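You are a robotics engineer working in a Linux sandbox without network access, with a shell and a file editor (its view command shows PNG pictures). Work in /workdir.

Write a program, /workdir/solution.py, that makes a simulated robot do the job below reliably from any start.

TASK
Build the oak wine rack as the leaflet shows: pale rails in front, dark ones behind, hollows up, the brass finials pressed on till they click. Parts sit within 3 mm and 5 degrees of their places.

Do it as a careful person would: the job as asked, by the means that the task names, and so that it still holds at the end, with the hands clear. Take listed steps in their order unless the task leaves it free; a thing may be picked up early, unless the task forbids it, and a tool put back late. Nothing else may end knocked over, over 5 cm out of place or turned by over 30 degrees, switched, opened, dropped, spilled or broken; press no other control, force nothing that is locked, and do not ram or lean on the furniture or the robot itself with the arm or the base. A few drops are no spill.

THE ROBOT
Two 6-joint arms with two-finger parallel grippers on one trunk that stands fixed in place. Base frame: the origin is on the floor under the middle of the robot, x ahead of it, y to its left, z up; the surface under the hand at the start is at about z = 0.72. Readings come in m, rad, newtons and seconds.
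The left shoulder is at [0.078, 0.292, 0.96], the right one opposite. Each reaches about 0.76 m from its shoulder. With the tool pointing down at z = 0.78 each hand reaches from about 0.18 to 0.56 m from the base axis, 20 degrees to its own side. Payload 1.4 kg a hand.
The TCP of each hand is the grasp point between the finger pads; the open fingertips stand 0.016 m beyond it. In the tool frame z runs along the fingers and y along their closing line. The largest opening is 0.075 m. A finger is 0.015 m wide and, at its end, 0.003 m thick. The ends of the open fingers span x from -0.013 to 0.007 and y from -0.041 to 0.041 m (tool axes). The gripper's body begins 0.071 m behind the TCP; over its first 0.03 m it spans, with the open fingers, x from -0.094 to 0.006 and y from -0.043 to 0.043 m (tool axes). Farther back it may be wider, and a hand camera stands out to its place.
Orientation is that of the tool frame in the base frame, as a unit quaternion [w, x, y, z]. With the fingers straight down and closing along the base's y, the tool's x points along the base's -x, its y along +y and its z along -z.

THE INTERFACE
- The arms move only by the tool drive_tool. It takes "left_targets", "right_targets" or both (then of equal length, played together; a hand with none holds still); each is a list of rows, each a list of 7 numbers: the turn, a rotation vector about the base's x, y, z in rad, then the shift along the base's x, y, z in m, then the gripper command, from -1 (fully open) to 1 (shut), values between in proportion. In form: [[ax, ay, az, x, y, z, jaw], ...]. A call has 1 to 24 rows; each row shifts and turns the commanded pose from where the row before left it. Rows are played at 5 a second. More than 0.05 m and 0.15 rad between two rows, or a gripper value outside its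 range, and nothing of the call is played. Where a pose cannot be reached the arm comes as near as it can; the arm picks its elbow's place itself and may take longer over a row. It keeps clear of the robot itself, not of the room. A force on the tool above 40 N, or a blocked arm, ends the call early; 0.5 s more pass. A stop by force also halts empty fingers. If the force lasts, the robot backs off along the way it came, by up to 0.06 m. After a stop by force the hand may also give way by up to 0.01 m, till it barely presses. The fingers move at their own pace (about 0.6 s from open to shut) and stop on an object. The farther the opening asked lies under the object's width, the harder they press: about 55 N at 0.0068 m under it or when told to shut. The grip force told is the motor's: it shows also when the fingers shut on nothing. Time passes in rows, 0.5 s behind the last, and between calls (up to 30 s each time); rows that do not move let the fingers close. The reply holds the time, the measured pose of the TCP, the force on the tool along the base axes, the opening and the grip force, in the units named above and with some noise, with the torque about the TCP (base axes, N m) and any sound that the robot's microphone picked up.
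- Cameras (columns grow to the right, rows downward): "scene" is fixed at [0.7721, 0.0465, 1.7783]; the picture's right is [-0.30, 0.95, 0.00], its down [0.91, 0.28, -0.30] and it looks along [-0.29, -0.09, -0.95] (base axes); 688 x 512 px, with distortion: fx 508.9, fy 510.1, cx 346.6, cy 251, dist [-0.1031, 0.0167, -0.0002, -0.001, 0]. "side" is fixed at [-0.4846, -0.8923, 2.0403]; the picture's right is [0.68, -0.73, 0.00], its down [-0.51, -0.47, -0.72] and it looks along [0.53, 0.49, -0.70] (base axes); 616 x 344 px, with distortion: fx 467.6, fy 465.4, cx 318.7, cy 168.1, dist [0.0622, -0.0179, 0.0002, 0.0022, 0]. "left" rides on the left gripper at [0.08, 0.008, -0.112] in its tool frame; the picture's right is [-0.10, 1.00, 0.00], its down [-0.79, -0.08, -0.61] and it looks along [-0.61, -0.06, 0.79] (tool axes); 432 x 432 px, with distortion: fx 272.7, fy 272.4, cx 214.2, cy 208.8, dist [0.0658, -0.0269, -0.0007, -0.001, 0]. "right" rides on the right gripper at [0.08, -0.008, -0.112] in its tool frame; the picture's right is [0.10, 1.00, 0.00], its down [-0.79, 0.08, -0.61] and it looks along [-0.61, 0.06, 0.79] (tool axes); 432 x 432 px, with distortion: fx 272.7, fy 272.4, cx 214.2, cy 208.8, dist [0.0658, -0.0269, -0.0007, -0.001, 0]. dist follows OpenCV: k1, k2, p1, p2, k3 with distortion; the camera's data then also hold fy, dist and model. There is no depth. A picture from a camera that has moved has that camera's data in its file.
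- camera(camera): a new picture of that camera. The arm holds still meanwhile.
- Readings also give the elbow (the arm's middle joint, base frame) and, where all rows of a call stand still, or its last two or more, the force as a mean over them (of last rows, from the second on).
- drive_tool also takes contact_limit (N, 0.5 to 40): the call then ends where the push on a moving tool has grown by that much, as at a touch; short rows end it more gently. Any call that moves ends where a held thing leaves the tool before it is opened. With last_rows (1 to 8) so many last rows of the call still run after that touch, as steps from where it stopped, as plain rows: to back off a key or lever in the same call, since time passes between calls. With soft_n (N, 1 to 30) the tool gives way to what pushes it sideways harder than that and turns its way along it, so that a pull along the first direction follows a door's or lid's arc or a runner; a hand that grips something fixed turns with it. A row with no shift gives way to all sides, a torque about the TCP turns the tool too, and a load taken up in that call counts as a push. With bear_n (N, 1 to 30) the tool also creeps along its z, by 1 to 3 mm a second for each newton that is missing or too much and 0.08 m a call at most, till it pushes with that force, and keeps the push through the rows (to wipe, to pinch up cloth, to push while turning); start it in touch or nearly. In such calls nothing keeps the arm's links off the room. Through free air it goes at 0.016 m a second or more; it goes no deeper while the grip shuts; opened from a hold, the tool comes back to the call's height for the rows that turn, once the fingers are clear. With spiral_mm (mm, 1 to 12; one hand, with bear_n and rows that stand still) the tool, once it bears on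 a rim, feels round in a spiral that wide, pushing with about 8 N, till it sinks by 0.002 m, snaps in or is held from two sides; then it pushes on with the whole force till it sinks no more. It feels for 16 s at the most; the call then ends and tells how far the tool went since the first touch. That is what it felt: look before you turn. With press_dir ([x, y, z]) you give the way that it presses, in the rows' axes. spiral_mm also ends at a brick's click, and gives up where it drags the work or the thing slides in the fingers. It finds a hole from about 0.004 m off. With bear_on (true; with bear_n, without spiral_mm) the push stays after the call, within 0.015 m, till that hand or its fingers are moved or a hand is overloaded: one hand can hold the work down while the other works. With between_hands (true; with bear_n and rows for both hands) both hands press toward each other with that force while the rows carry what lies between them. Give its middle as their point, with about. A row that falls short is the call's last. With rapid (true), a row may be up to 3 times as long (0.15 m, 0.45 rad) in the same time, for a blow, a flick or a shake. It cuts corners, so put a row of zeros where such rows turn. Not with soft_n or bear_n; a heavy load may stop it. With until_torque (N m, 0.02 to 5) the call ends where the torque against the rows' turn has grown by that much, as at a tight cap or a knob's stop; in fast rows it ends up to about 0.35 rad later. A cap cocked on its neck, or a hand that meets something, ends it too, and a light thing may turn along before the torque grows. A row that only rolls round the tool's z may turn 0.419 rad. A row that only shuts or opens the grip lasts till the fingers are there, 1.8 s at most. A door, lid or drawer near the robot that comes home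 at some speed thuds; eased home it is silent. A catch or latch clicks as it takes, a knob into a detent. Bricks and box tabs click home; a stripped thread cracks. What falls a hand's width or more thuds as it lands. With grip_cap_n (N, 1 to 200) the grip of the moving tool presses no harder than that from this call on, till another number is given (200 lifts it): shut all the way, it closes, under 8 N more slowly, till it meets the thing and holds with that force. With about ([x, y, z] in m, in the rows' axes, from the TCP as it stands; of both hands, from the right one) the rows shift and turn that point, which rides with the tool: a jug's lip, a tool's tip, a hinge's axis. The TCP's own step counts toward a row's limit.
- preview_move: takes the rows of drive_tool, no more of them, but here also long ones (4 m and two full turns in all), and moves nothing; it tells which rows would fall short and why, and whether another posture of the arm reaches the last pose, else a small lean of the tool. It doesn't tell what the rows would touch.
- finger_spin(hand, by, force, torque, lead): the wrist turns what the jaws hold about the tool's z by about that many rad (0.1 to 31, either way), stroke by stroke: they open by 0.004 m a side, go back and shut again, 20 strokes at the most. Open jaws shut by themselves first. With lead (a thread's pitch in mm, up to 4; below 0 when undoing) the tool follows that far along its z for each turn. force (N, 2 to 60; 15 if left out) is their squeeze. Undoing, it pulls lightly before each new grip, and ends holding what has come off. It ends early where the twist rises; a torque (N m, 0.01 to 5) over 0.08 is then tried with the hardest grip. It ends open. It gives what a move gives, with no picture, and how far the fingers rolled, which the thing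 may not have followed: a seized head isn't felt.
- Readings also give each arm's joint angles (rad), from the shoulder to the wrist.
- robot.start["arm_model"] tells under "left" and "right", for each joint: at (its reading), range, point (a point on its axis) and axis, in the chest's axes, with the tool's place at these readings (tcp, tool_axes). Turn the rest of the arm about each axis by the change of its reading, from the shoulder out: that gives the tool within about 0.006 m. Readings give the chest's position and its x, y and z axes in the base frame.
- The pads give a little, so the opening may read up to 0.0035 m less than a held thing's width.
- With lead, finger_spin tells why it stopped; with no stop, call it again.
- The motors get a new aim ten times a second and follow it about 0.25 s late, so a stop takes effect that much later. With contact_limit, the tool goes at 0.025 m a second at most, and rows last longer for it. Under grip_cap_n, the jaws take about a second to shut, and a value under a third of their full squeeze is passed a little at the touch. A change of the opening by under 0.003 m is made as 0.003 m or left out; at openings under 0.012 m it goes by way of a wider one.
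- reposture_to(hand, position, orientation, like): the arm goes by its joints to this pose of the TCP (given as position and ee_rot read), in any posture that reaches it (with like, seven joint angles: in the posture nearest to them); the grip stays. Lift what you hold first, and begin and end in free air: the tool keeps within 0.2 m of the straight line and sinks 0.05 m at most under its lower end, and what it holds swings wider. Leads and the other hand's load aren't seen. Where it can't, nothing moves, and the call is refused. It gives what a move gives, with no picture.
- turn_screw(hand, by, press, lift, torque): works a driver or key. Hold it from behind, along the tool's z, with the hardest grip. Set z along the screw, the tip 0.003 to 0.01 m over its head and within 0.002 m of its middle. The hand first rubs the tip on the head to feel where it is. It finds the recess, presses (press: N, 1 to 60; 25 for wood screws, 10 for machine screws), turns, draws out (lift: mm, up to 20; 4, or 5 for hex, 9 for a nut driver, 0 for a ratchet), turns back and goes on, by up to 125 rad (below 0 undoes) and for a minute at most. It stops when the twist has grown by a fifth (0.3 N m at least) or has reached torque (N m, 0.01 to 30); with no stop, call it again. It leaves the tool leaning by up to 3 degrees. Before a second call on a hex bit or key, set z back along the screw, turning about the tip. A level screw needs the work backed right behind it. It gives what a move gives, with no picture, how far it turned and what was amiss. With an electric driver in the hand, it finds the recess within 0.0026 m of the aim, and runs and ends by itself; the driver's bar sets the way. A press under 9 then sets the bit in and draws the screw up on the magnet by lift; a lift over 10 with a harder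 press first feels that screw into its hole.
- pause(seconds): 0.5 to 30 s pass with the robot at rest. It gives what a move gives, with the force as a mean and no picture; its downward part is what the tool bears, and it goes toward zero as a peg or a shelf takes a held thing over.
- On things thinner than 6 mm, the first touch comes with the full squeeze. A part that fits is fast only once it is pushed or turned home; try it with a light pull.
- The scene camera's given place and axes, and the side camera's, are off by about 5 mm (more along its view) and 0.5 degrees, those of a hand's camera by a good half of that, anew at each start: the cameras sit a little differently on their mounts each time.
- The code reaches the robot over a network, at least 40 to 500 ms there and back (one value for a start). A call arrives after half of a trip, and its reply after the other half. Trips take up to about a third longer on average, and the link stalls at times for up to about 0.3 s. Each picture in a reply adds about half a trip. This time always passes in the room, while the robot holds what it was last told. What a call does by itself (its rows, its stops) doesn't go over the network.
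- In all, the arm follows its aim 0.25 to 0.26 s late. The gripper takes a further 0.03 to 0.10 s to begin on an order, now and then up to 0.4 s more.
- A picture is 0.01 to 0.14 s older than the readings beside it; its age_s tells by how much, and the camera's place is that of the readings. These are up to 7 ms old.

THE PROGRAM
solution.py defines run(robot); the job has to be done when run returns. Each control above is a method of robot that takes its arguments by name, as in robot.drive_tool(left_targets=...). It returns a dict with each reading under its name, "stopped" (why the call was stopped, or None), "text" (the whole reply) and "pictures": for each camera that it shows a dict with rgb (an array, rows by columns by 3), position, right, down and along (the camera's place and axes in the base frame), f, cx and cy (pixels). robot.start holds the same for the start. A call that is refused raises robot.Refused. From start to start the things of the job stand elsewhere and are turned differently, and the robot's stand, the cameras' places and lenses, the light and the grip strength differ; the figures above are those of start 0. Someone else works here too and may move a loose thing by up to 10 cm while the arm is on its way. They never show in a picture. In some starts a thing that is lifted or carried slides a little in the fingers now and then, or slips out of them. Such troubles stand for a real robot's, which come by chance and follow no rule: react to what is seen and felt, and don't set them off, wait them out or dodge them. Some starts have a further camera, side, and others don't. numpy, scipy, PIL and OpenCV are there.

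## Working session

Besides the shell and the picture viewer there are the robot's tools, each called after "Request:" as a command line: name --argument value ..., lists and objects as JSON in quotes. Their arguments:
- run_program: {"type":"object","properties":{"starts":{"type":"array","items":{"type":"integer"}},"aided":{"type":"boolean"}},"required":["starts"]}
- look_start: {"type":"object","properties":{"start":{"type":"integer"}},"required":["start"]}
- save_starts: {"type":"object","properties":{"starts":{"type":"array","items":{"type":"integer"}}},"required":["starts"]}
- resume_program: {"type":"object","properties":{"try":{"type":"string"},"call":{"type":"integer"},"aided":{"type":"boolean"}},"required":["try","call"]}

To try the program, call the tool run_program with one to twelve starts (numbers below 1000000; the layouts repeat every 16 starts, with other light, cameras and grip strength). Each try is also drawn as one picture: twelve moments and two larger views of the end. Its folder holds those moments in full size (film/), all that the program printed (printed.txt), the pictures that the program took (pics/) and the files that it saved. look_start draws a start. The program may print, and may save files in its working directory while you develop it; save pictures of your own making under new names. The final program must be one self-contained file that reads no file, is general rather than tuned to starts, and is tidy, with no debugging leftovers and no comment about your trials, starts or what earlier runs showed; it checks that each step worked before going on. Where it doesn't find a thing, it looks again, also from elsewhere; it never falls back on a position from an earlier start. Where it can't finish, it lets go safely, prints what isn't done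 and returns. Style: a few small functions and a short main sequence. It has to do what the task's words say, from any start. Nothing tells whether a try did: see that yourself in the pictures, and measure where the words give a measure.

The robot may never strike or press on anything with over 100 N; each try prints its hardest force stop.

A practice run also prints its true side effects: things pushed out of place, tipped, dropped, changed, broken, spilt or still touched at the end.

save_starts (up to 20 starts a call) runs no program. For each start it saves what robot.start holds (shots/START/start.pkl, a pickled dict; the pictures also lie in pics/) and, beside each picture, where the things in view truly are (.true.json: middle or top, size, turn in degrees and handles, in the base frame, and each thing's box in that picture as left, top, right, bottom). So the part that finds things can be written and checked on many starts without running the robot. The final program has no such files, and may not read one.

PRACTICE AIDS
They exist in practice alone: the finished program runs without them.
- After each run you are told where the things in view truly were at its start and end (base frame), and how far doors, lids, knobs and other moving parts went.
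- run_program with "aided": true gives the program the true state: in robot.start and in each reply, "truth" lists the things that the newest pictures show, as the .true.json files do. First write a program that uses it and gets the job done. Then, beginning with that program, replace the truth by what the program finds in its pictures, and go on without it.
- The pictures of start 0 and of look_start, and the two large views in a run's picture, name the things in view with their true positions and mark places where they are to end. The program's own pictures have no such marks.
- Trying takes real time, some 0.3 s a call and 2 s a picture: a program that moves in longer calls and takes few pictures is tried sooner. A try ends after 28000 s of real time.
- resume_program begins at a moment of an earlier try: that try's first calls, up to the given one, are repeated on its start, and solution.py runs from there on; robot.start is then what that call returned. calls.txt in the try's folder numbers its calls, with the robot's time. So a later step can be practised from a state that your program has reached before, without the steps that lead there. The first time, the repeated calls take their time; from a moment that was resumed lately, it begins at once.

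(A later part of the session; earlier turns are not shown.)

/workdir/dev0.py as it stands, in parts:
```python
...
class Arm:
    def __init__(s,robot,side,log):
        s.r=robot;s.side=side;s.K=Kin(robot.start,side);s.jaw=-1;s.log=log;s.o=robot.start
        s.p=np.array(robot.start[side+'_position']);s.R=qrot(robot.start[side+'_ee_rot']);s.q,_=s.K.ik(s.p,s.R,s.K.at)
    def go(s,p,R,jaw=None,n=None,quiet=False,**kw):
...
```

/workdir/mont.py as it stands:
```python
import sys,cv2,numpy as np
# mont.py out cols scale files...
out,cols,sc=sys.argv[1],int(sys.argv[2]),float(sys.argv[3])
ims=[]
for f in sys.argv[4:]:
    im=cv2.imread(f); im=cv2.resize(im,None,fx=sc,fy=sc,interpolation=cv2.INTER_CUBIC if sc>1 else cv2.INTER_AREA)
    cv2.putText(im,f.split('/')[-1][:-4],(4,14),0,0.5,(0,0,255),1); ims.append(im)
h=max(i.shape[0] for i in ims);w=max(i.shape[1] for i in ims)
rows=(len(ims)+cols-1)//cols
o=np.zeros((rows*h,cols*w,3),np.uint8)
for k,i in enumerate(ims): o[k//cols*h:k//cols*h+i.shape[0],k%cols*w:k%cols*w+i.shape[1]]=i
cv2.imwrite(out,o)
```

```bash
cd /workdir; ls runs; head -78 runs/*4_start0/printed.txt | cut -c1-130; grep time runs/*/printed.txt
```

```text
002_start1
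003_start0
004_start0
004_start1
cmd [0.5  0.2  0.92] dp [-1.  -5.7  5.8] dq [  8.  -9. -10.  11.  -9.  14.] F [0.5, -0.4, 1.9] None
cmd [0.502 0.2   0.92 ] dp [-2.6 -4.9  4. ] dq [  8. -12.  -0.   9.  -8.  13.] F [-0.8, 0.6, -0.7] None
cmd [0.504 0.2   0.92 ] dp [-4.3 -3.2  1.1] dq [  5. -10.  10.   6.  -8.  12.] F [-3.0, 0.7, 0.0] None
cmd [0.506 0.2   0.92 ] dp [-3.4 -2.2  0.5] dq [  5. -10.   8.   4.  -7.   7.] F [-1.5, 0.4, -2.1] None
cmd [0.508 0.2   0.92 ] dp [-3.2 -2.7  0.9] dq [  4. -10.   8.   1.  -6.   7.] F [-2.0, 0.6, 0.0] None
cmd [0.51 0.2  0.92] dp [-2.3 -2.1  0.4] dq [ 4. -8.  8. -2. -6.  6.] F [-0.4, -0.5, -0.3] None
cmd [0.512 0.2   0.92 ] dp [-1.8 -2.5  2. ] dq [  3. -10.   9.  -5.  -5.   7.] F [-2.0, 0.4, -0.9] None
cmd [0.51 0.2  0.92] dp [ 0.3 -2.4  2.2] dq [ 2. -3. -2. -2. -6.  6.] F [-0.4, 0.9, 0.6] None
cmd [0.508 0.2   0.92 ] dp [ 2.1 -2.9  2.4] dq [  2.   2. -12.   1.  -6.   5.] F [0.6, -0.5, -0.3] None
cmd [0.506 0.2   0.92 ] dp [ 1.5 -2.3 -1.2] dq [  1.   9. -11.   4.  -7.   4.] F [0.8, -0.4, 0.9] None
cmd [0.504 0.2   0.92 ] dp [ 0.5 -3.1 -4.1] dq [  4.  17. -12.   6.  -8.   3.] F [-0.2, -0.5, 0.3] None
cmd [0.502 0.2   0.92 ] dp [ 1.3 -2.1 -4.9] dq [  1.  23. -17.   9.  -8.   1.] F [2.6, 0.3, -0.7] None
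cmd [0.5  0.2  0.92] dp [ 1.4 -2.2 -5.2] dq [  1.  25. -18.  11.  -9.   0.] F [1.4, 0.3, 0.0] None
cmd [0.498 0.2   0.92 ] dp [ 1.7 -1.6 -4.8] dq [ -0.  25. -23.  14. -10.  -1.] F [1.2, -0.6, 0.4] None
cmd [0.496 0.2   0.92 ] dp [ 0.4 -1.1 -5.8] dq [ -1.  23. -18.  14. -11.  -2.] F [3.6, -1.8, 0.5] None
cmd [0.494 0.2   0.92 ] dp [-0.2 -0.4 -5.9] dq [ -3.  23. -18.  16. -11.  -3.] F [2.4, -1.1, 0.2] None
cmd [0.492 0.2   0.92 ] dp [-0.6 -0.5 -5.2] dq [ -3.  21. -16.  18. -10.  -2.] F [2.3, -0.8, -0.1] None
cmd [0.49 0.2  0.92] dp [-1.2  0.4 -5.4] dq [ -4.  18. -11.  16. -13.  -5.] F [2.4, -0.9, 0.5] None
cmd [0.488 0.2   0.92 ] dp [-0.8  0.4 -5.7] dq [ -4.  21. -14.  18. -12.  -4.] F [0.9, -0.3, 0.9] None
cmd [0.49 0.2  0.92] dp [-2.9 -0.3 -5.8] dq [ -2.  14.  -4.  16. -11.  -3.] F [-0.3, 0.0, 0.0] None
cmd [0.492 0.2   0.92 ] dp [-4.8 -0.1 -5.9] dq [ -1.   7.   5.  11. -10.  -2.] F [-1.3, -0.2, -0.9] None
cmd [0.494 0.2   0.92 ] dp [-5.3  0.1 -4.6] dq [ 0. -0.  9.  9. -9. -1.] F [-2.4, 0.4, -1.1] None
cmd [0.496 0.2   0.92 ] dp [-2.6 -0.6  0.3] dq [-1. -5.  3.  7. -9.  0.] F [-1.3, -0.3, -0.8] None
cmd [0.498 0.2   0.92 ] dp [-3.1 -1.1  1. ] dq [ 1. -9.  5.  5. -8.  1.] F [-2.6, 0.0, -1.0] None
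cmd [0.5  0.2  0.92] dp [-3.2 -1.8  0.9] dq [ 2. -9.  8.  2. -7.  2.] F [-3.9, 1.1, -0.9] None
cmd [0.5   0.202 0.92 ] dp [-2.8 -2.2  1. ] dq [ 4. -7.  5.  3. -4.  5.] F [-1.3, 0.0, -1.2] None
cmd [0.5   0.204 0.92 ] dp [-2.4 -2.4  1.2] dq [ 5. -5.  3.  5. -4.  7.] F [-0.6, 0.7, 0.1] None
cmd [0.5   0.206 0.92 ] dp [-2.1 -2.6  1.2] dq [ 5. -4. -0.  6. -1.  8.] F [-1.2, 1.0, -0.2] None
cmd [0.5   0.208 0.92 ] dp [-1.6 -2.   1.1] dq [ 5. -3. -3.  8.  2.  8.] F [-0.8, 0.5, -0.6] None
cmd [0.5  0.21 0.92] dp [-1.3 -1.8  1.6] dq [ 5. -1. -5.  9.  4.  9.] F [0.9, -0.8, -0.1] None
cmd [0.5   0.212 0.92 ] dp [-0.5 -1.2  1.3] dq [ 4.  1. -8. 10.  5.  7.] F [0.0, -0.3, -0.5] None
cmd [0.5  0.21 0.92] dp [-0.9 -0.4  1.3] dq [ 3. -1. -5.  9.  5.  5.] F [-0.9, -0.2, -0.3] None
cmd [0.5   0.208 0.92 ] dp [-1.   1.1  1.2] dq [-0. -2. -3.  8.  2.  1.] F [-0.2, -0.1, -0.2] None
cmd [0.5   0.206 0.92 ] dp [-1.   2.2  1.1] dq [-4. -3. -0.  6. -1. -3.] F [-0.7, 0.2, 0.2] None
cmd [0.5   0.204 0.92 ] dp [-1.5  1.7  0.8] dq [-3. -6.  3.  5. -2. -3.] F [-0.1, 1.0, -0.7] None
cmd [0.5   0.202 0.92 ] dp [-1.8  1.9  0.9] dq [-5. -7.  5.  4. -4. -4.] F [-0.8, 0.7, -0.1] None
cmd [0.5  0.2  0.92] dp [-2.4  1.4  1.1] dq [-5. -9.  6.  2. -7. -5.] F [-1.5, 0.3, -0.9] None
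cmd [0.5   0.198 0.92 ] dp [-2.7  0.9  1. ] dq [ -4. -11.   9.   1. -10.  -6.] F [-1.5, 1.5, -1.3] None
cmd [0.5   0.196 0.92 ] dp [-1.  -0.4  1.7] dq [ -2.  -7.   3.  -1. -10.  -5.] F [-2.4, 1.0, -0.9] None
cmd [0.5   0.194 0.92 ] dp [-1.2  0.4  1.8] dq [ -3.  -8.   6.  -2. -12.  -5.] F [-2.2, 0.7, -0.7] None
cmd [0.5   0.192 0.92 ] dp [-0.6  0.5  1.9] dq [ -4.  -8.   4.  -4. -11.  -6.] F [-1.4, 0.7, 0.3] None
cmd [0.5  0.19 0.92] dp [0.2 0.6 2. ] dq [ -4.  -7.   4.  -5. -12.  -6.] F [-4.2, 1.1, -0.9] None
cmd [0.5   0.188 0.92 ] dp [-0.3  0.5  2.3] dq [ -4.  -9.   7.  -7. -11.  -5.] F [-0.8, 0.5, 0.1] None
cmd [0.5  0.19 0.92] dp [-0.2 -1.2  2.3] dq [-1. -7.  4. -5. -9. -1.] F [-0.9, 0.7, -0.4] None
cmd [0.5   0.192 0.92 ] dp [ 0.1 -2.2  2.3] dq [ 3. -4.  1. -4. -6.  1.] F [-1.3, -0.4, -0.1] None
cmd [0.5   0.194 0.92 ] dp [ 0.3 -3.1  2.2] dq [ 6. -2. -2. -2. -3.  5.] F [-0.8, -0.3, -0.1] None
cmd [0.5   0.196 0.92 ] dp [ 0.7 -3.3  1.8] dq [ 5. -0. -5. -1. -3.  8.] F [-1.1, -0.5, 0.9] None
cmd [0.5   0.198 0.92 ] dp [ 0.3 -1.4  0.7] dq [ 3. -0. -3.  1. -1.  5.] F [1.5, -1.5, 0.0] None
cmd [0.5  0.2  0.92] dp [ 0.6 -0.8  0.7] dq [ 2.  4. -6.  2.  3.  5.] F [1.3, -0.4, -1.4] None
cmd [0.5   0.2   0.922] dp [ 0.6 -0.6 -1.3] dq [ 2.  6. -0. -5.  3.  5.] F [0.1, 0.0, -0.5] None
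cmd [0.5   0.2   0.924] dp [ 0.4 -0.8 -3.2] dq [  2.   8.   5. -11.   3.   5.] F [-0.7, -0.3, -0.5] None
cmd [0.5   0.2   0.926] dp [-1.2 -0.5 -5.7] dq [ 2.  7.  9. -9.  3.  5.] F [-1.1, -0.1, 0.0] None
cmd [0.5   0.2   0.928] dp [-1.9 -0.9 -6.6] dq [ 4.  9. 10. -8.  3.  5.] F [1.9, -0.5, -1.3] None
cmd [0.5  0.2  0.93] dp [-2.1 -0.1 -8. ] dq [ 1. 11. 12. -8.  2.  5.] F [-1.5, -0.2, -1.9] None
cmd [0.5   0.2   0.932] dp [-1.2 -0.2 -7.1] dq [ 2. 12.  6. -4.  3.  5.] F [0.0, -0.5, -1.7] None
cmd [0.5  0.2  0.93] dp [-1.1  0.  -5.4] dq [ 2. 11. -0.  4.  3.  5.] F [-0.3, 0.4, -0.4] None
cmd [0.5   0.2   0.928] dp [-1.2 -0.7 -3.3] dq [ 2.  9. -4.  9.  3.  5.] F [2.2, 0.2, 1.1] None
cmd [0.5   0.2   0.926] dp [-1.  -0.1 -1.4] dq [  2.   7. -10.  17.   3.   5.] F [0.9, -0.3, 0.5] None
cmd [0.5   0.2   0.924] dp [-0.9 -0.1 -0.5] dq [  1.   6. -11.  15.   2.   3.] F [1.6, -1.6, 1.2] None
cmd [0.5   0.2   0.922] dp [-0.6 -0.2  1. ] dq [  1.   4. -12.  18.   3.   5.] F [1.6, -1.4, -0.3] None
cmd [0.5  0.2  0.92] dp [ 0.  -0.2  2.2] dq [  1.   2. -15.  18.   3.   3.] F [1.1, 0.1, 0.3] None
cmd [0.5   0.2   0.918] dp [-1.1  0.   1.7] dq [  1.  -0. -11.  17.   3.   3.] F [0.1, -1.3, 1.5] None
cmd [0.5   0.2   0.916] dp [-1.1  0.   2.6] dq [  1.  -2. -12.  19.   3.   3.] F [-0.1, -0.2, 0.8] None
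cmd [0.5   0.2   0.914] dp [-0.3 -0.2  4.3] dq [  1.  -2. -13.  18.   3.   3.] F [0.8, 0.0, -0.2] None
cmd [0.5   0.2   0.912] dp [ 0.1 -0.7  5.3] dq [  2.  -4. -14.  18.   3.   3.] F [0.3, -0.5, 0.3] None
cmd [0.5  0.2  0.91] dp [ 0.  -0.1  5.7] dq [  1.  -7. -12.  17.   3.   3.] F [0.8, -0.5, 0.1] None
cmd [0.5   0.2   0.908] dp [-0.1 -0.5  6.3] dq [  2.  -9. -12.  16.   3.   3.] F [-0.9, 0.8, 1.3] None
cmd [0.5  0.2  0.91] dp [-0.1 -0.3  4.5] dq [ 1. -7. -7.  8.  3.  3.] F [0.3, 0.0, -0.1] None
cmd [0.5   0.2   0.912] dp [-0.1 -0.2  2.5] dq [ 1. -4. -2.  3.  3.  3.] F [0.3, 0.3, 0.7] None
cmd [0.5   0.2   0.914] dp [-0.6 -0.3  0.5] dq [ 1. -2.  4. -2.  3.  3.] F [-1.7, 0.6, -1.5] None
cmd [0.5   0.2   0.916] dp [-0.9  0.1 -1.1] dq [ 1. -2.  6. -5.  2.  3.] F [-1.9, 0.3, -0.9] None
cmd [0.5   0.2   0.918] dp [-0.7  0.  -1.7] dq [ 1. -0.  6. -5.  3.  3.] F [-1.4, -0.2, -0.5] None
cmd [0.5  0.2  0.92] dp [-0.9  0.3 -2.7] dq [ 1.  2.  6. -5.  2.  3.] F [-0.7, 0.5, -1.3] None
[0.4993, 0.2001, 0.9174] [-1.5, 0.2, -1.1]
[0.4995, 0.2001, 0.9177] [-0.8, 0.5, -1.0]
[0.4994, 0.2001, 0.9177] [-0.7, 0.8, -0.6]
time 45.16466307640076
cmd [0.3 0.4 1. ] dp [ 5.   2.2 -0.8] dq [ 10.  18. -11. -11.  19.  15.] F [2.9, -0.5, 1.2] None
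runs/004_start0/printed.txt:time 45.16466307640076
runs/004_start0/printed.txt:time 152.11988019943237
runs/004_start1/printed.txt:time 50.902549266815186
runs/004_start1/printed.txt:time 166.20420241355896
```

```bash
cd /workdir/runs; python3 /workdir/mont.py /workdir/v/a.png 4 0.9 $(ls 004_start0/pics/*left.png | sed -n '2,5p') $(ls 004_start0/pics/*right.png | sed -n '2,5p') $(ls 004_start1/pics/*right.png | sed -n '8,11p')
```

```text
(no output)
```

View /workdir/v/a.png

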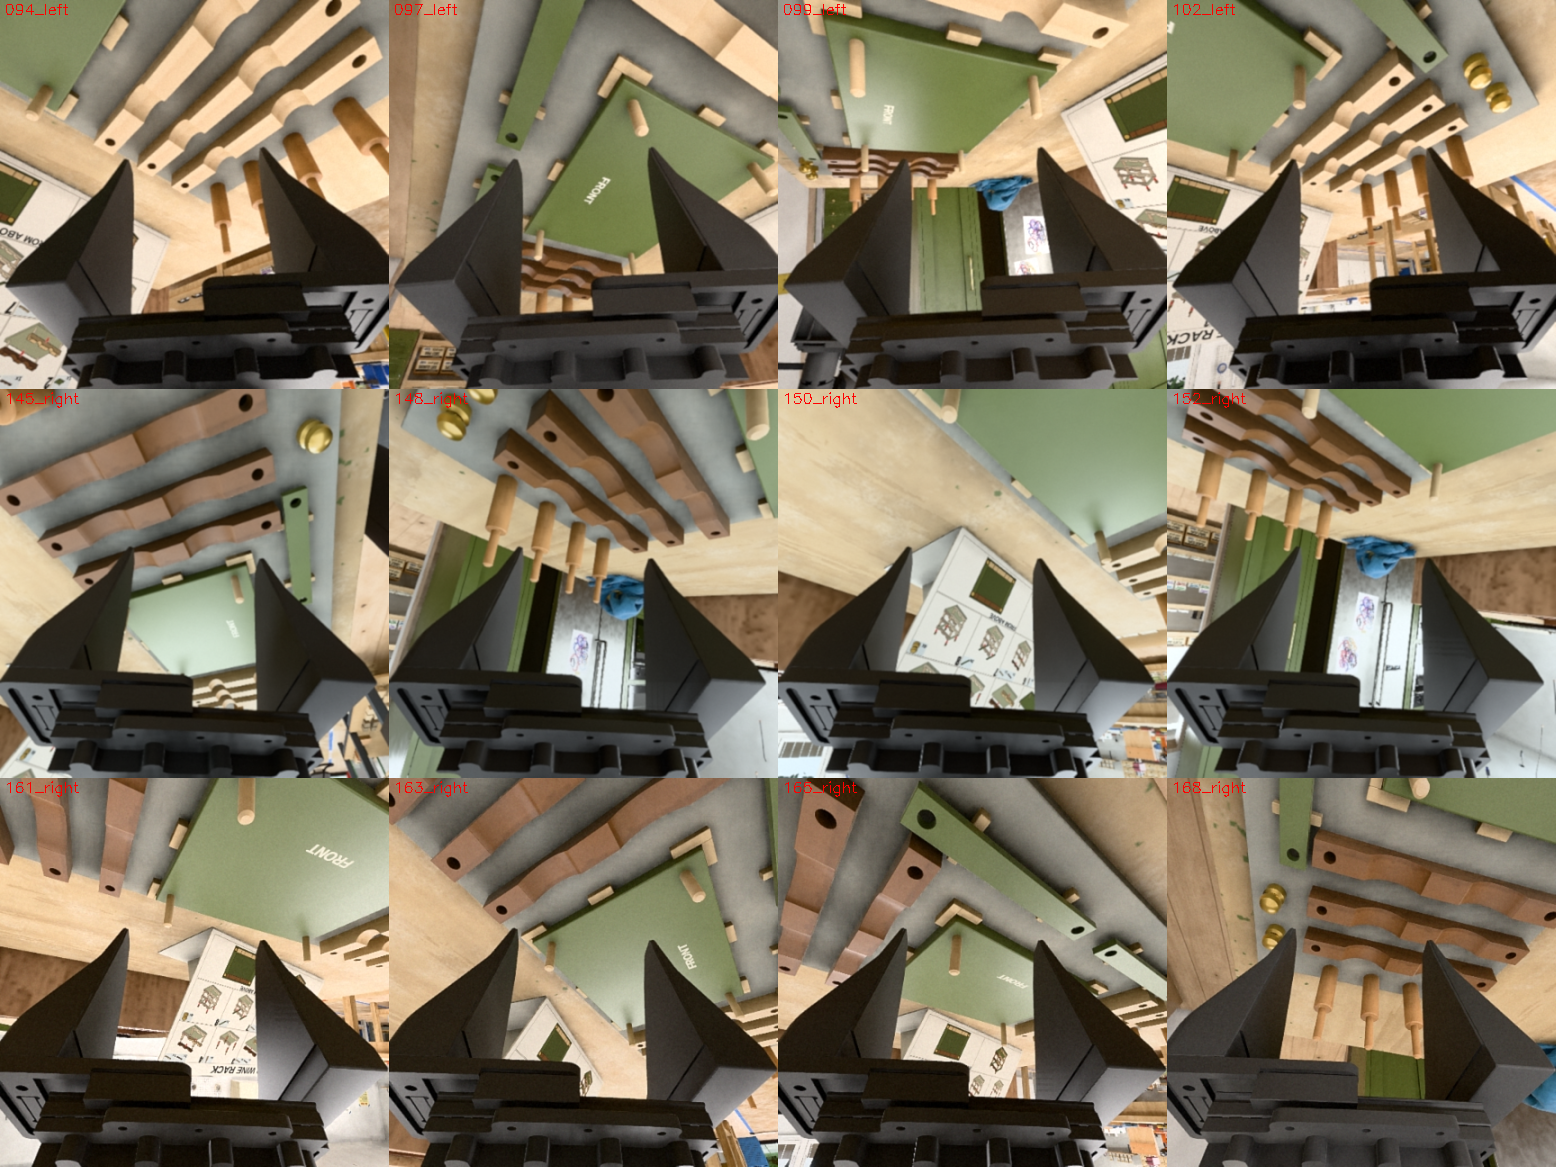

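```bash
cd /workdir
mkdir -p src; cat > src/a_geom.py <<'E'
import itertools
from dataclasses import dataclass, field

import cv2
import numpy as np
from scipy.spatial.transform import Rotation

# ---------------------------------------------------------------- geometry

X, Y, Z = np.eye(3)
DOWN = np.diag([-1.0, 1.0, -1.0])


def unit(v):
    return v / (np.linalg.norm(v, axis=-1, keepdims=True) + 1e-12)


def turn(w):
    """Rotation matrix of a rotation vector."""
    return cv2.Rodrigues(np.asarray(w, float))[0]


def turn_of(R):
    """Rotation vector of a rotation matrix."""
    return Rotation.from_matrix(R).as_rotvec()


def pose(p=(0, 0, 0), R=np.eye(3)):
    T = np.eye(4)
    T[:3, :3], T[:3, 3] = R, p
    return T


def inv(T):
    return pose(-T[:3, :3].T @ T[:3, 3], T[:3, :3].T)


def apply(T, points):
    return np.asarray(points, float) @ T[:3, :3].T + T[:3, 3]


def nudge(T, step):
    """T shifted by step[:3] and turned by step[3:] about its own origin, in outer axes."""
    return pose(T[:3, 3] + step[:3], turn(step[3:]) @ T[:3, :3])


def gap(A, B):
    """The step that nudges pose B onto pose A."""
    return np.r_[A[:3, 3] - B[:3, 3], turn_of(A[:3, :3] @ B[:3, :3].T)]
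E
cat > src/b_shapes.py <<'E'
# ---------------------------------------------------------------- shapes

PALETTE = {"grey": (140, 140, 135), "green": (112, 132, 72), "pale": (240, 198, 150), "dark": (150, 98, 66),
           "oak": (215, 145, 78), "brass": (225, 180, 75), "table": (212, 178, 125), "hole": (45, 30, 15),
           "black": (45, 43, 43)}
EDGE_STEP = 0.001


@dataclass
class Solid:
    """A box, a ball or a rod along one axis, less the rods that are cut from it."""
    form: str
    centre: tuple
    half: tuple
    colour: str = "hole"
    axis: int = 2
    cuts: tuple = ()

    def span(self, origin, rays):
        """Where each ray enters and leaves, and the normal where it enters."""
        o, half = origin - self.centre, np.asarray(self.half)
        near, far = np.full(len(rays), -9.0), np.full(len(rays), 9.0)
        normal = np.zeros_like(rays)
        flat = {"box": [0, 1, 2], "rod": [self.axis], "ball": []}[self.form]
        if self.form != "box":
            scale = np.array([0 if k in flat else 1 / half[k] for k in range(3)])
            d, c = rays * scale, o * scale
            a, b = (d * d).sum(1) + 1e-12, d @ c
            disc = b * b - a * (c @ c - 1)
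            root = np.sqrt(np.maximum(disc, 0))
            near, far = (-b - root) / a, np.where(disc > 0, (root - b) / a, -9.0)
            normal = unit((c + near[:, None] * d) * scale)
        for k in flat:
            d = rays[:, k] + 1e-12
            middle, reach = -o[k] / d, half[k] / np.abs(d)
            first = middle - reach > near
            normal[first] = -np.sign(d[first, None]) * np.eye(3)[k]
            near, far = np.maximum(near, middle - reach), np.minimum(far, middle + reach)
        return near, far, normal

    def hit(self, origin, rays):
        """Distance, normal and colour of the first surface on each ray."""
        near, far, normal = self.span(origin, rays)
        colour = np.tile(np.array(PALETTE[self.colour], float), (len(rays), 1))
        for cut in self.cuts:
            enter, leave, _ = cut.span(origin, rays)
            inside = (enter < near + 1e-5) & (near < leave)
            near = np.where(inside, leave + 1e-5, near)
            inward = cut.centre - origin - near[inside, None] * rays[inside]
            normal[inside] = unit(inward * (np.arange(3) != cut.axis))
            colour[inside] = PALETTE[cut.colour]
        return np.where((near < far) & (near > 0), near, np.inf), normal, colour

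    def holds(self, points, slack=0.0):
        d = np.abs(points - self.centre) / (np.asarray(self.half) + slack)
        if self.form == "box":
            return d.max(1) < 1
        if self.form == "ball":
            return np.linalg.norm(d, axis=1) < 1
        return (d[:, self.axis] < 1) & (np.linalg.norm(np.delete(d, self.axis, 1), axis=1) < 1)

    def creases(self):
        """The sharp edges, as polylines."""
        centre, half = np.asarray(self.centre, float), np.asarray(self.half, float)
        if self.form == "box":
            corners = np.array(list(itertools.product((-1, 1), repeat=3)))
            return [line(centre + a * half, centre + b * half) for a, b in itertools.combinations(corners, 2)
                    if np.abs(a - b).sum() == 2]
        if self.form == "ball":
            return []
        along, u, v = np.roll(np.diag(half), -self.axis, 0)
        return [ring(centre + s * along, u, v) for s in (-1, 1)]

    def outline(self, eye):
        """The rounded edges as seen from eye, as polylines."""
        centre, half = np.asarray(self.centre, float), np.asarray(self.half, float)
        if self.form == "box":
            return []
        scale = half * (np.arange(3) != self.axis) if self.form == "rod" else half
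        sight = (eye - centre) / half * (scale > 0)
        out, dist = unit(sight), max(np.linalg.norm(sight), 1.01)
        foot, width = centre + scale * out / dist, np.sqrt(1 - dist ** -2)
        u = unit(np.cross(out, np.eye(3)[self.axis] + 1e-6))
        if self.form == "ball":
            return [ring(foot, width * scale * u, width * scale * np.cross(out, u))]
        along = half - scale
        return [line(foot + s * width * scale * u - along, foot + s * width * scale * u + along) for s in (-1, 1)]


def line(a, b):
    return np.linspace(a, b, max(3, int(np.linalg.norm(np.subtract(b, a)) / EDGE_STEP)))


def ring(centre, u, v):
    angle = np.linspace(0, 2 * np.pi, max(24, int(2 * np.pi * np.linalg.norm(u) / EDGE_STEP)))[:, None]
    return centre + np.cos(angle) * u + np.sin(angle) * v


def beads(lines):
    """Rows of point, step to the next point and number on its polyline."""
    rows = [np.c_[(p[1:] + p[:-1]) / 2, np.diff(p, axis=0), np.arange(len(p) - 1) - len(p) // 2] for p in lines]
    return np.vstack(rows + [np.zeros((0, 7))])


class Shape:
    def __init__(self, solids, lines=()):
        self.solids = solids
        edges = [beads(lines)]
        for solid in solids:
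            own = beads(solid.creases())
            for cut in solid.cuts:
                rim = beads(cut.creases())
                own = np.vstack([own[~cut.holds(own[:, :3], 1e-5)], rim[solid.holds(rim[:, :3], 1e-5)]])
            edges.append(own)
        self.edges = np.vstack(edges)
        self.low = np.min([np.subtract(s.centre, s.half) for s in solids], 0)
        self.high = np.max([np.add(s.centre, s.half) for s in solids], 0)
        self.hull = Solid("box", (self.low + self.high) / 2, (self.high - self.low) / 2 + 1e-4)

    def edges_from(self, eye):
        return np.vstack([self.edges, beads([p for s in self.solids for p in s.outline(eye)])])


@dataclass(eq=False)
class Thing:
    kind: str
    shape: Shape
    pose: np.ndarray = field(default_factory=pose)


def box(x, y, z, colour, cuts=()):
    """A box between the given pairs of bounds."""
    bounds = np.array([x, y, z], float)
    return Solid("box", bounds.mean(1), np.ptp(bounds, axis=1) / 2, colour, cuts=cuts)


def rod(x, y, z, radius, colour="hole"):
    """An upright rod between a pair of heights."""
    return Solid("rod", np.array([x, y, np.mean(z)]), (radius, radius, np.ptp(z) / 2), colour)


def cast(things, origin, rays):
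    """Distance, index of the thing, normal and colour of what each ray meets first."""
    dist, index = np.full(len(rays), np.inf), np.full(len(rays), -1)
    normal, colour = np.zeros_like(rays), np.zeros_like(rays)
    for i, thing in enumerate(things):
        R, hull = thing.pose[:3, :3], thing.shape.hull
        o, local = apply(inv(thing.pose), origin), rays @ R
        for solid in thing.shape.solids:
            sight, radius = solid.centre - o, np.linalg.norm(solid.half)
            slack = sight @ sight - radius ** 2
            close = np.flatnonzero(local @ sight > (np.sqrt(slack) if slack > 0 else -9))
            if len(close):
                t, n, c = solid.hit(o, local[close])
                nearer = t < dist[close]
                k = close[nearer]
                dist[k], index[k], normal[k], colour[k] = t[nearer], i, n[nearer] @ R.T, c[nearer]
    return dist, index, normal, colour
E
cat > geo_fit.py <<'E'
import pickle,sys,time,glob
exec(open('src/a_geom.py').read());exec(open('src/b_shapes.py').read())
np.set_printoptions(precision=4,suppress=True,linewidth=200)
D=dict(mat_x0=-0.204,mat_x1=0.12,mat_y=0.368,mat_t=0.004,pl_x=0.1,pl_y=0.125,pl_z=0.012,dw_x=0.08,dw_y=0.11,dw_r=0.004,dw_z=0.052,
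 j_gap=0.001,j_w=0.009,j_h=0.006,j_cy=0.024,j_cx=0.024,j_mx=0.015,j_my=0.015,b_x=0.02,b_y=0.05,b_w=0.004,b_h=0.009,
 hole_r=0.005,hole_x=0.11,ph_x=0.048,ph_w=0.016,ph_d=0.011,dh_x=0.048,dh_w=0.028,dh_d=0.011,rail_w=0.012,
 po_r=0.012,po_h=0.068,te_r=0.004,te_z=0.11,th_r=0.005,th_x=0.08,tie_w=0.012,
 f_x=-0.178,f_y1=0.241,f_y2=0.296,f_r=0.01,f_h=0.012,f_br=0.01,f_bz=0.021,f_bh=0.01,pl_x0=0.02)
def rail(D,c,x,w,d):
    r=(w*w+d*d)/(2*d);W=D['rail_w']
    cuts=[rod(s*D['hole_x'],0,(0,0.024),D['hole_r']) for s in(-1,1)]+[Solid('rod',np.array([s*x,0,0.024-d+r]),(r,W,r),c,1) for s in(-1,1)]
    return Shape([box((-.125,.125),(-W,W),(0,.024),c,cuts)],[line([s*x+t*w,-W,.024],[s*x+t*w,W,.024]) for s in(-1,1) for t in(-1,1)])
def world(D,O,fin=True):
    S=[box((D['mat_x0'],D['mat_x1']),(-D['mat_y'],D['mat_y']),(-D['mat_t'],0),'grey'),box((-D['pl_x'],D['pl_x']),(-D['pl_y'],D['pl_y']),(0,D['pl_z']),'green')]
    a,b,w,h=0.1+D['j_gap'],0.125+D['j_gap'],D['j_w'],(0,D['j_h'])
    for s in(-1,1):
        S+=[box((s*a,s*(a+w)),(-D['j_my'],D['j_my']),h,'pale'),box((-D['j_mx'],D['j_mx']),(s*b,s*(b+w)),h,'pale')]
        for t in(-1,1):
            S+=[rod(s*D['dw_x'],t*D['dw_y'],(D['pl_z'],D['dw_z']),D['dw_r'],'pale')]
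            S+=[box((s*a,s*(a+w)),(t*(b-D['j_cy']),t*(b+w)),h,'pale'),box((s*(a-D['j_cx']),s*a),(t*b,t*(b+w)),h,'pale')]
            y=s*0.11+t*D['b_y'];x=-0.143-D['pl_x0'];S+=[box((x-D['b_x'],x+D['b_x']),(y-D['b_w'],y+D['b_w']),(0,D['b_h']),'pale')]
    o=np.array([O[0]-0.02+D['pl_x0'],O[1],0.738]);T=[Thing('base',Shape(S),pose(o))];o=np.array([O[0],O[1],0.738])
    pa=rail(D,'pale',D['ph_x'],D['ph_w'],D['ph_d']);da=rail(D,'dark',D['dh_x'],D['dh_w'],D['dh_d'])
    po=Shape([rod(0,0,(0,D['po_h']),D['po_r'],'oak'),rod(0,0,(D['po_h'],D['te_z']),D['te_r'],'oak')])
    ti=Shape([box((-.092,.092),(-D['tie_w'],D['tie_w']),(0,.008),'green',[rod(s*D['th_x'],0,(0,.008),D['th_r']) for s in(-1,1)])])
    fi=Shape([rod(0,0,(0,D['f_h']),D['f_r'],'brass'),Solid('ball',np.array([0,0,D['f_bz']]),(D['f_br'],D['f_br'],D['f_bh']),'brass')])
    for s,sh,k in[(1,pa,'pale'),(-1,da,'dark')]:
        for y in(.18,.236,.292):T.append(Thing(k,sh,pose(o+[-.02,s*y,0])))
        for x in(.08,.018,-.044,-.106):T.append(Thing('post',po,pose(o+[x,s*.352,0])))
        T.append(Thing('tie',ti,pose(o+[-.163,s*.11,.009],turn(Z*np.pi/2))))
        if fin:
          for y in(D['f_y1'],D['f_y2']):T.append(Thing('finial',fi,pose(o+[D['f_x'],s*y,0])))
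    return T
E
cat > src/c_vision.py <<'E'
# ---------------------------------------------------------------- pictures

TO_FEATURES = np.array([[0.2, 0.3, 0.1], [1.1, -1.1, 0.0], [0.0, 0.8, -0.8]], np.float32)
LIGHT = np.array([0.1, 0.0, 0.4])


class View:
    """One picture with its lens and the pose of its camera."""

    def __init__(self, picture):
        self.rgb = np.asarray(picture["rgb"])
        self.focal = np.array([picture["f"], picture.get("fy", picture["f"])])
        self.centre = np.array([picture["cx"], picture["cy"]])
        self.dist = np.array(picture.get("dist", np.zeros(5)), float)
        axes = np.array([picture["right"], picture["down"], picture["along"]], float).T
        self.pose = pose(picture["position"], Rotation.from_matrix(axes).as_matrix())
        self.features = self.rgb.astype(np.float32) @ TO_FEATURES.T
        self.free = np.ones(self.rgb.shape[:2], np.uint8)

    def project(self, points):
        """Pixels of points in the base frame; far off the picture for those out of sight."""
        p = apply(inv(self.pose), points)
        x, y = (p[:, :2] / np.maximum(p[:, 2:], 1e-4)).T
        k1, k2, p1, p2, k3 = self.dist
        r2 = np.minimum(x * x + y * y, 1.5)
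        k = 1 + r2 * (k1 + r2 * (k2 + r2 * k3))
        bent = np.c_[x * k + 2 * p1 * x * y + p2 * (r2 + 2 * x * x), y * k + p1 * (r2 + 2 * y * y) + 2 * p2 * x * y]
        return np.where(p[:, 2:] > 0.01, np.clip(bent, -9, 9), 9) * self.focal + self.centre

    def rays(self, pixels):
        if not len(pixels):
            return np.zeros((0, 3))
        flat = cv2.undistortPoints(((pixels - self.centre) / self.focal)[:, None], np.eye(3), self.dist)[:, 0]
        return unit(np.c_[flat, np.ones(len(flat))]) @ self.pose[:3, :3].T

    def sample(self, image, pixels):
        pixels = pixels.astype(np.float32)
        return cv2.remap(image, pixels[..., 0], pixels[..., 1], cv2.INTER_LINEAR, borderMode=cv2.BORDER_REPLICATE)

    def shows(self, pixels, border=4):
        size = np.array(self.free.shape[::-1])
        inside = ((pixels > border) & (pixels < size - 1 - border)).all(1)
        u, v = np.clip(pixels, 0, size - 1).round().astype(int).T
        return inside & (self.free[v, u] > 0)

    def expect(self, things, pixels):
        """Index of the thing, normal and colour that the model puts at each pixel."""
        _, index, normal, colour = cast(things, self.pose[:3, 3], self.rays(pixels))
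        colour *= (0.62 + normal @ LIGHT)[:, None]
        colour[index < 0] = PALETTE["table"]
        return index, normal, colour


class Edges:
    """Points on the model's edges that a view should show, and where it does show them."""

    def __init__(self, view, things, spacing=3.0):
        self.view, self.things, eye = view, things, view.pose[:3, 3]
        rows = [thing.shape.edges_from(apply(inv(thing.pose), eye)) for thing in things]
        owner = np.concatenate([np.full(len(r), i) for i, r in enumerate(rows)])
        points = np.vstack([apply(t.pose, r[:, :3]) for t, r in zip(things, rows)])
        steps = np.vstack([r[:, 3:6] @ t.pose[:3, :3].T for t, r in zip(things, rows)])
        rows = np.vstack(rows)
        pixels = view.project(points)
        along = view.project(points + steps) - pixels
        stride = 2 ** np.clip(np.round(np.log2(spacing / (np.linalg.norm(along, axis=1) + 1e-6))), 0, 9)
        keep = np.flatnonzero(view.shows(pixels) & (rows[:, 6] % stride == 0))
        sight = points[keep] - eye
        keep = keep[cast(things, eye, unit(sight))[0] > np.linalg.norm(sight, axis=1) - 0.0012]
        across = unit(along[keep]) @ [[0, 1], [-1, 0]]
        index, normal, colour = view.expect(things, np.vstack([pixels[keep] + s * across for s in (-1.5, 1.5)]))
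        n = len(keep)
        contrast = (colour[n:] - colour[:n]) @ TO_FEATURES.T
        real = (np.linalg.norm(contrast, axis=1) > 12) & ((index[:n] == owner[keep]) | (index[n:] == owner[keep]))
        self.local, self.owner = rows[keep[real], :3], owner[keep[real]]
        self.across, self.contrast = across[real], contrast[real]
        self.found = self.weight = None

    def points(self):
        poses = np.array([thing.pose for thing in self.things])[self.owner]
        return np.einsum("nij,nj->ni", poses[:, :3, :3], self.local) + poses[:, :3, 3]

    def search(self, reach):
        """Find across each edge, within reach pixels, the step of colour that the model expects."""
        start = self.view.project(self.points())
        self.found, self.weight = start, np.zeros(len(start))
        if not len(start):
            return
        offsets = np.arange(-int(reach) - 2, int(reach) + 2.1, 0.5)
        pixels = start[:, None] + offsets[:, None] * self.across[:, None]
        along = (self.across @ [[0, 1], [-1, 0]])[:, None]
        profile = sum(self.view.sample(self.view.features, pixels + s * along) for s in (-1, 0, 1)) / 3
        slope, offsets = profile[:, 4:] - profile[:, :-4], offsets[2:-2]
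        rise = np.einsum("nkc,nc->nk", slope, unit(self.contrast))
        agree = np.clip(rise / (np.linalg.norm(slope, axis=2) + 1), 0, 1)
        peak = (rise[:, 1:-1] >= rise[:, :-2]) & (rise[:, 1:-1] > rise[:, 2:])
        score = np.where(peak, (rise * agree ** 2 * np.exp(-0.5 * (offsets / reach) ** 2))[:, 1:-1], 0)
        rows, k = np.arange(len(start)), score.argmax(1) + 1
        before, best, after = (rise[rows, k + s] for s in (-1, 0, 1))
        shift = offsets[k] + 0.25 * (after - before) / np.maximum(2 * best - before - after, 1e-3)
        good = (score.max(1) > 2.5) & (agree[rows, k] > 0.45)
        self.found = start + np.where(good, shift, 0)[:, None] * self.across
        self.weight = np.where(good & self.view.shows(self.found, 2), np.clip(best / 20, 0, 1), 0)

    def misfit(self):
        """Pixels by which each edge was found off the model, and their change as its point moves."""
        points, view = self.points(), self.view
        p = apply(inv(view.pose), points)
        a = self.across * view.focal / p[:, 2:]
        slope = np.c_[a, -(a * p[:, :2]).sum(1) / p[:, 2]] @ view.pose[:3, :3].T
        return ((self.found - view.project(points)) * self.across).sum(1), slope, points
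E
cat > dv.py <<'E'
exec(open('geo_fit.py').read());exec(open('src/c_vision.py').read())
def crude_mask(v):
    g=cv2.GaussianBlur(v.rgb,(0,0),1.2).astype(int);d=((g.max(2)<62)&(g.max(2)-g.min(2)<22)).astype(np.uint8)
    d[:150]=0;d[300:]=1
    for poly in([(143,168),(157,200),(155,310),(0,320),(0,290),(80,225)],[(290,160),(432,270),(432,320),(280,320),(277,200)]): cv2.fillPoly(d,[np.array(poly)],1)
    n,l=cv2.connectedComponents(d);v.free=1-cv2.dilate((l==l[-1,200]).astype(np.uint8),np.ones((9,9)))
def fitcam(v,T,reaches=(16,10,6,4,2.5,2),prior=(0.02,0.08)):
    P0=v.pose.copy()
    for reach in reaches:
        E=Edges(v,T,6 if reach>5 else 3);E.search(reach)
        for it in range(3):
            r,s,p=E.misfit();J=-np.c_[s,np.cross(p-v.pose[:3,3],s)];sg=reach/4
            w=E.weight/(1+(r/sg)**2)/sg**2/4;W=np.diag(1/np.repeat(prior,3)**2)
            v.pose=nudge(v.pose,np.linalg.solve(J.T@(J*w[:,None])+W,J.T@(w*r)+W@gap(P0,v.pose)))
    r=E.misfit()[0];return E,(E.weight*(np.abs(r)<1.2)).sum(),((E.weight>0)&(np.abs(r)<1.2)).mean()
def draw(v,E,sc=2):
    im=cv2.resize(v.rgb[...,::-1],None,fx=sc,fy=sc,interpolation=cv2.INTER_CUBIC);px=v.project(E.points());r=E.misfit()[0]
    for p,w,e in zip(px,E.weight,r): cv2.circle(im,tuple((((p+0.5)*sc-0.5)*16).astype(int)),12,(255,0,255) if w==0 else (255,255,0) if abs(e)<1 else (0,0,255),-1,cv2.LINE_AA,4)
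    return im
E
cat > t1.py <<'E'
exec(open('dv.py').read())
out=[];ims=[]
for s in (0,1):
    L=pickle.load(open(f'runs/004_start{s}/log.pkl','rb'));T=world(D,L['O'])
    for k,e in enumerate([e for e in L['log'] if e['kind']=='pic' and e['cam']!='scene']):
        v=View(e['c']);crude_mask(v);P0=v.pose.copy();best=None;t=time.time()
        for a,b in [(0,0),(1,0),(-1,0),(0,1),(0,-1)]:
            v.pose=P0@pose(R=turn([a*0.06,b*0.06,0]));E,sc,fr=fitcam(v,T)
            if best is None or sc>best[0]:best=(sc,fr,v.pose,E)
        v.pose=best[2];g=gap(v.pose,P0)
        print(s,k,e['side'],int(best[0]),round(best[1],2),(g[:3]*1e3).round(1),np.degrees(g[3:]).round(1),round(time.time()-t,1))
        out.append(dict(s=s,O=L['O'],e=e,pose=v.pose,P0=P0,score=best[:2]))
        if k in(1,2,21,22) and s==0: ims.append(draw(v,best[3],1.8))
cv2.imwrite('v/a.png',np.vstack([np.hstack(ims[:2]),np.hstack(ims[2:])]));pickle.dump(out,open('fits.pkl','wb'))
E
OMP_NUM_THREADS=1 python3 t1.py | awk 'NR%2'
```

```text
0 0 left 1179 0.89 [-0.4  8.  -1.9] [ 0.8  1.7 -3.1] 0.9
0 2 left 673 0.54 [ 7.6  0.1 -2.7] [ 1.2 -1.1 -2.4] 1.0
0 4 left 958 0.63 [ 7.1  2.  -1.3] [ 1.2  0.9 -3.1] 0.9
0 6 left 644 0.67 [ 9.4  2.3 -4.8] [ 1.1 -0.6 -2.3] 0.8
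0 8 left 862 0.64 [ 6.7  8.2 -7.8] [ 3.6  2.1 -1.9] 0.9
0 10 left 855 0.63 [ 8.7  0.1 -3.3] [ 1.8 -0.6 -2.7] 1.0
0 12 left 928 0.72 [10.6  6.4 -2.2] [ 3.   0.3 -2.8] 0.9
0 14 left 756 0.58 [ 5.7  8.4 -8.3] [ 3.2  1.9 -2.2] 0.9
0 16 left 660 0.58 [12.4  3.8 -3.2] [ 1.7  0.7 -3.2] 0.9
0 18 left 677 0.69 [11.1  2.7 -6.7] [ 1.2 -0.3 -2.7] 0.8
0 20 right 973 0.8 [ 7.2 -3.4  0.3] [-0.8  2.6  1.4] 0.8
0 22 right 327 0.78 [-6.3 -6.2  5.7] [-3.1  1.3  0.6] 0.6
0 24 right 1002 0.79 [-2.9 -3.3 -1.7] [-1.6  2.9  1.6] 0.8
0 26 right 989 0.77 [ 8.2 -1.4  0.9] [-1.7  1.9  1.7] 0.9
0 28 right 938 0.77 [ 6.9 -0.9  1.2] [-1.6  2.5  1.7] 0.9
0 30 right 551 0.65 [ 0.1 -8.  -6.1] [-2.2  2.1  1.1] 0.8
0 32 right 372 0.78 [ -0.5 -11.6   0.8] [-2.9  1.3  0.7] 0.6
0 34 right 1009 0.77 [-2.   2.  -1.6] [-0.3  2.8  1.8] 0.8
0 36 right 935 0.82 [10.3 -0.4 -0.3] [-1.3  2.4  1.8] 0.9
0 38 right 595 0.64 [ 4.3 -9.8 -4.1] [-2.6  1.9  1.1] 0.8
1 0 left 1187 0.89 [-2.3 -2.5 -0.5] [-1.7 -3.   2.4] 0.9
1 2 left 683 0.58 [-7.9 -1.5 -1.1] [-1.9 -1.1  1.7] 1.1
1 4 left 862 0.57 [-6.8 -7.5 -4.8] [-0.7 -2.7  2.5] 0.9
1 6 left 666 0.68 [-7.8 -0.1 -4. ] [-2.5 -0.9  2.2] 0.9
1 8 left 612 0.73 [-7.8 -6.4 -4.1] [-3.4 -1.5  2. ] 0.8
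1 10 left 957 0.71 [-8.9 -0.2 -3.9] [-2.1 -1.2  2.6] 0.9
1 12 left 790 0.84 [-4.3 -8.2 -0.6] [-2.9 -2.8  1.5] 0.7
1 14 left 749 0.61 [-8.7 -6.1 -4.6] [-2.7 -1.1  2.3] 0.9
1 16 left 716 0.66 [-11.   -1.3  -6.3] [-2.9 -0.9  2.6] 0.8
1 18 left 1035 0.81 [-2.3 -2.6 -0.9] [-0.9 -3.   2.3] 0.8
1 20 right 854 0.74 [  6.6 -14.9  -4.1] [-4.1  1.7  1. ] 0.9
1 22 right 569 0.66 [11.9 -3.7 -4.6] [-2.8  3.8  0.3] 0.8
1 24 right 1034 0.8 [ 5.5  4.2 -4.2] [-2.3  4.8  0.6] 0.9
1 26 right 544 0.65 [ 6.4 -3.5 -5.8] [-2.5  3.2  0. ] 0.8
1 28 right 813 0.59 [10.1 -3.6 -1.8] [-2.5  3.7  0.2] 1.0
1 30 right 801 0.71 [ 7.5 -3.  -3.3] [-2.8  3.8  0.1] 0.9
1 32 right 586 0.65 [ 9.2 -5.  -3.6] [-3.1  3.2 -0. ] 0.8
1 34 right 874 0.63 [  9.8 -12.4  -9.9] [-4.4  2.3  0.6] 0.8
1 36 right 675 0.71 [ 9.9 -2.9 -1. ] [-3.6  3.   0.4] 0.8
1 38 right 475 0.73 [ 3.6  2.3 -5.8] [-1.1  3.3  0. ] 0.7
```

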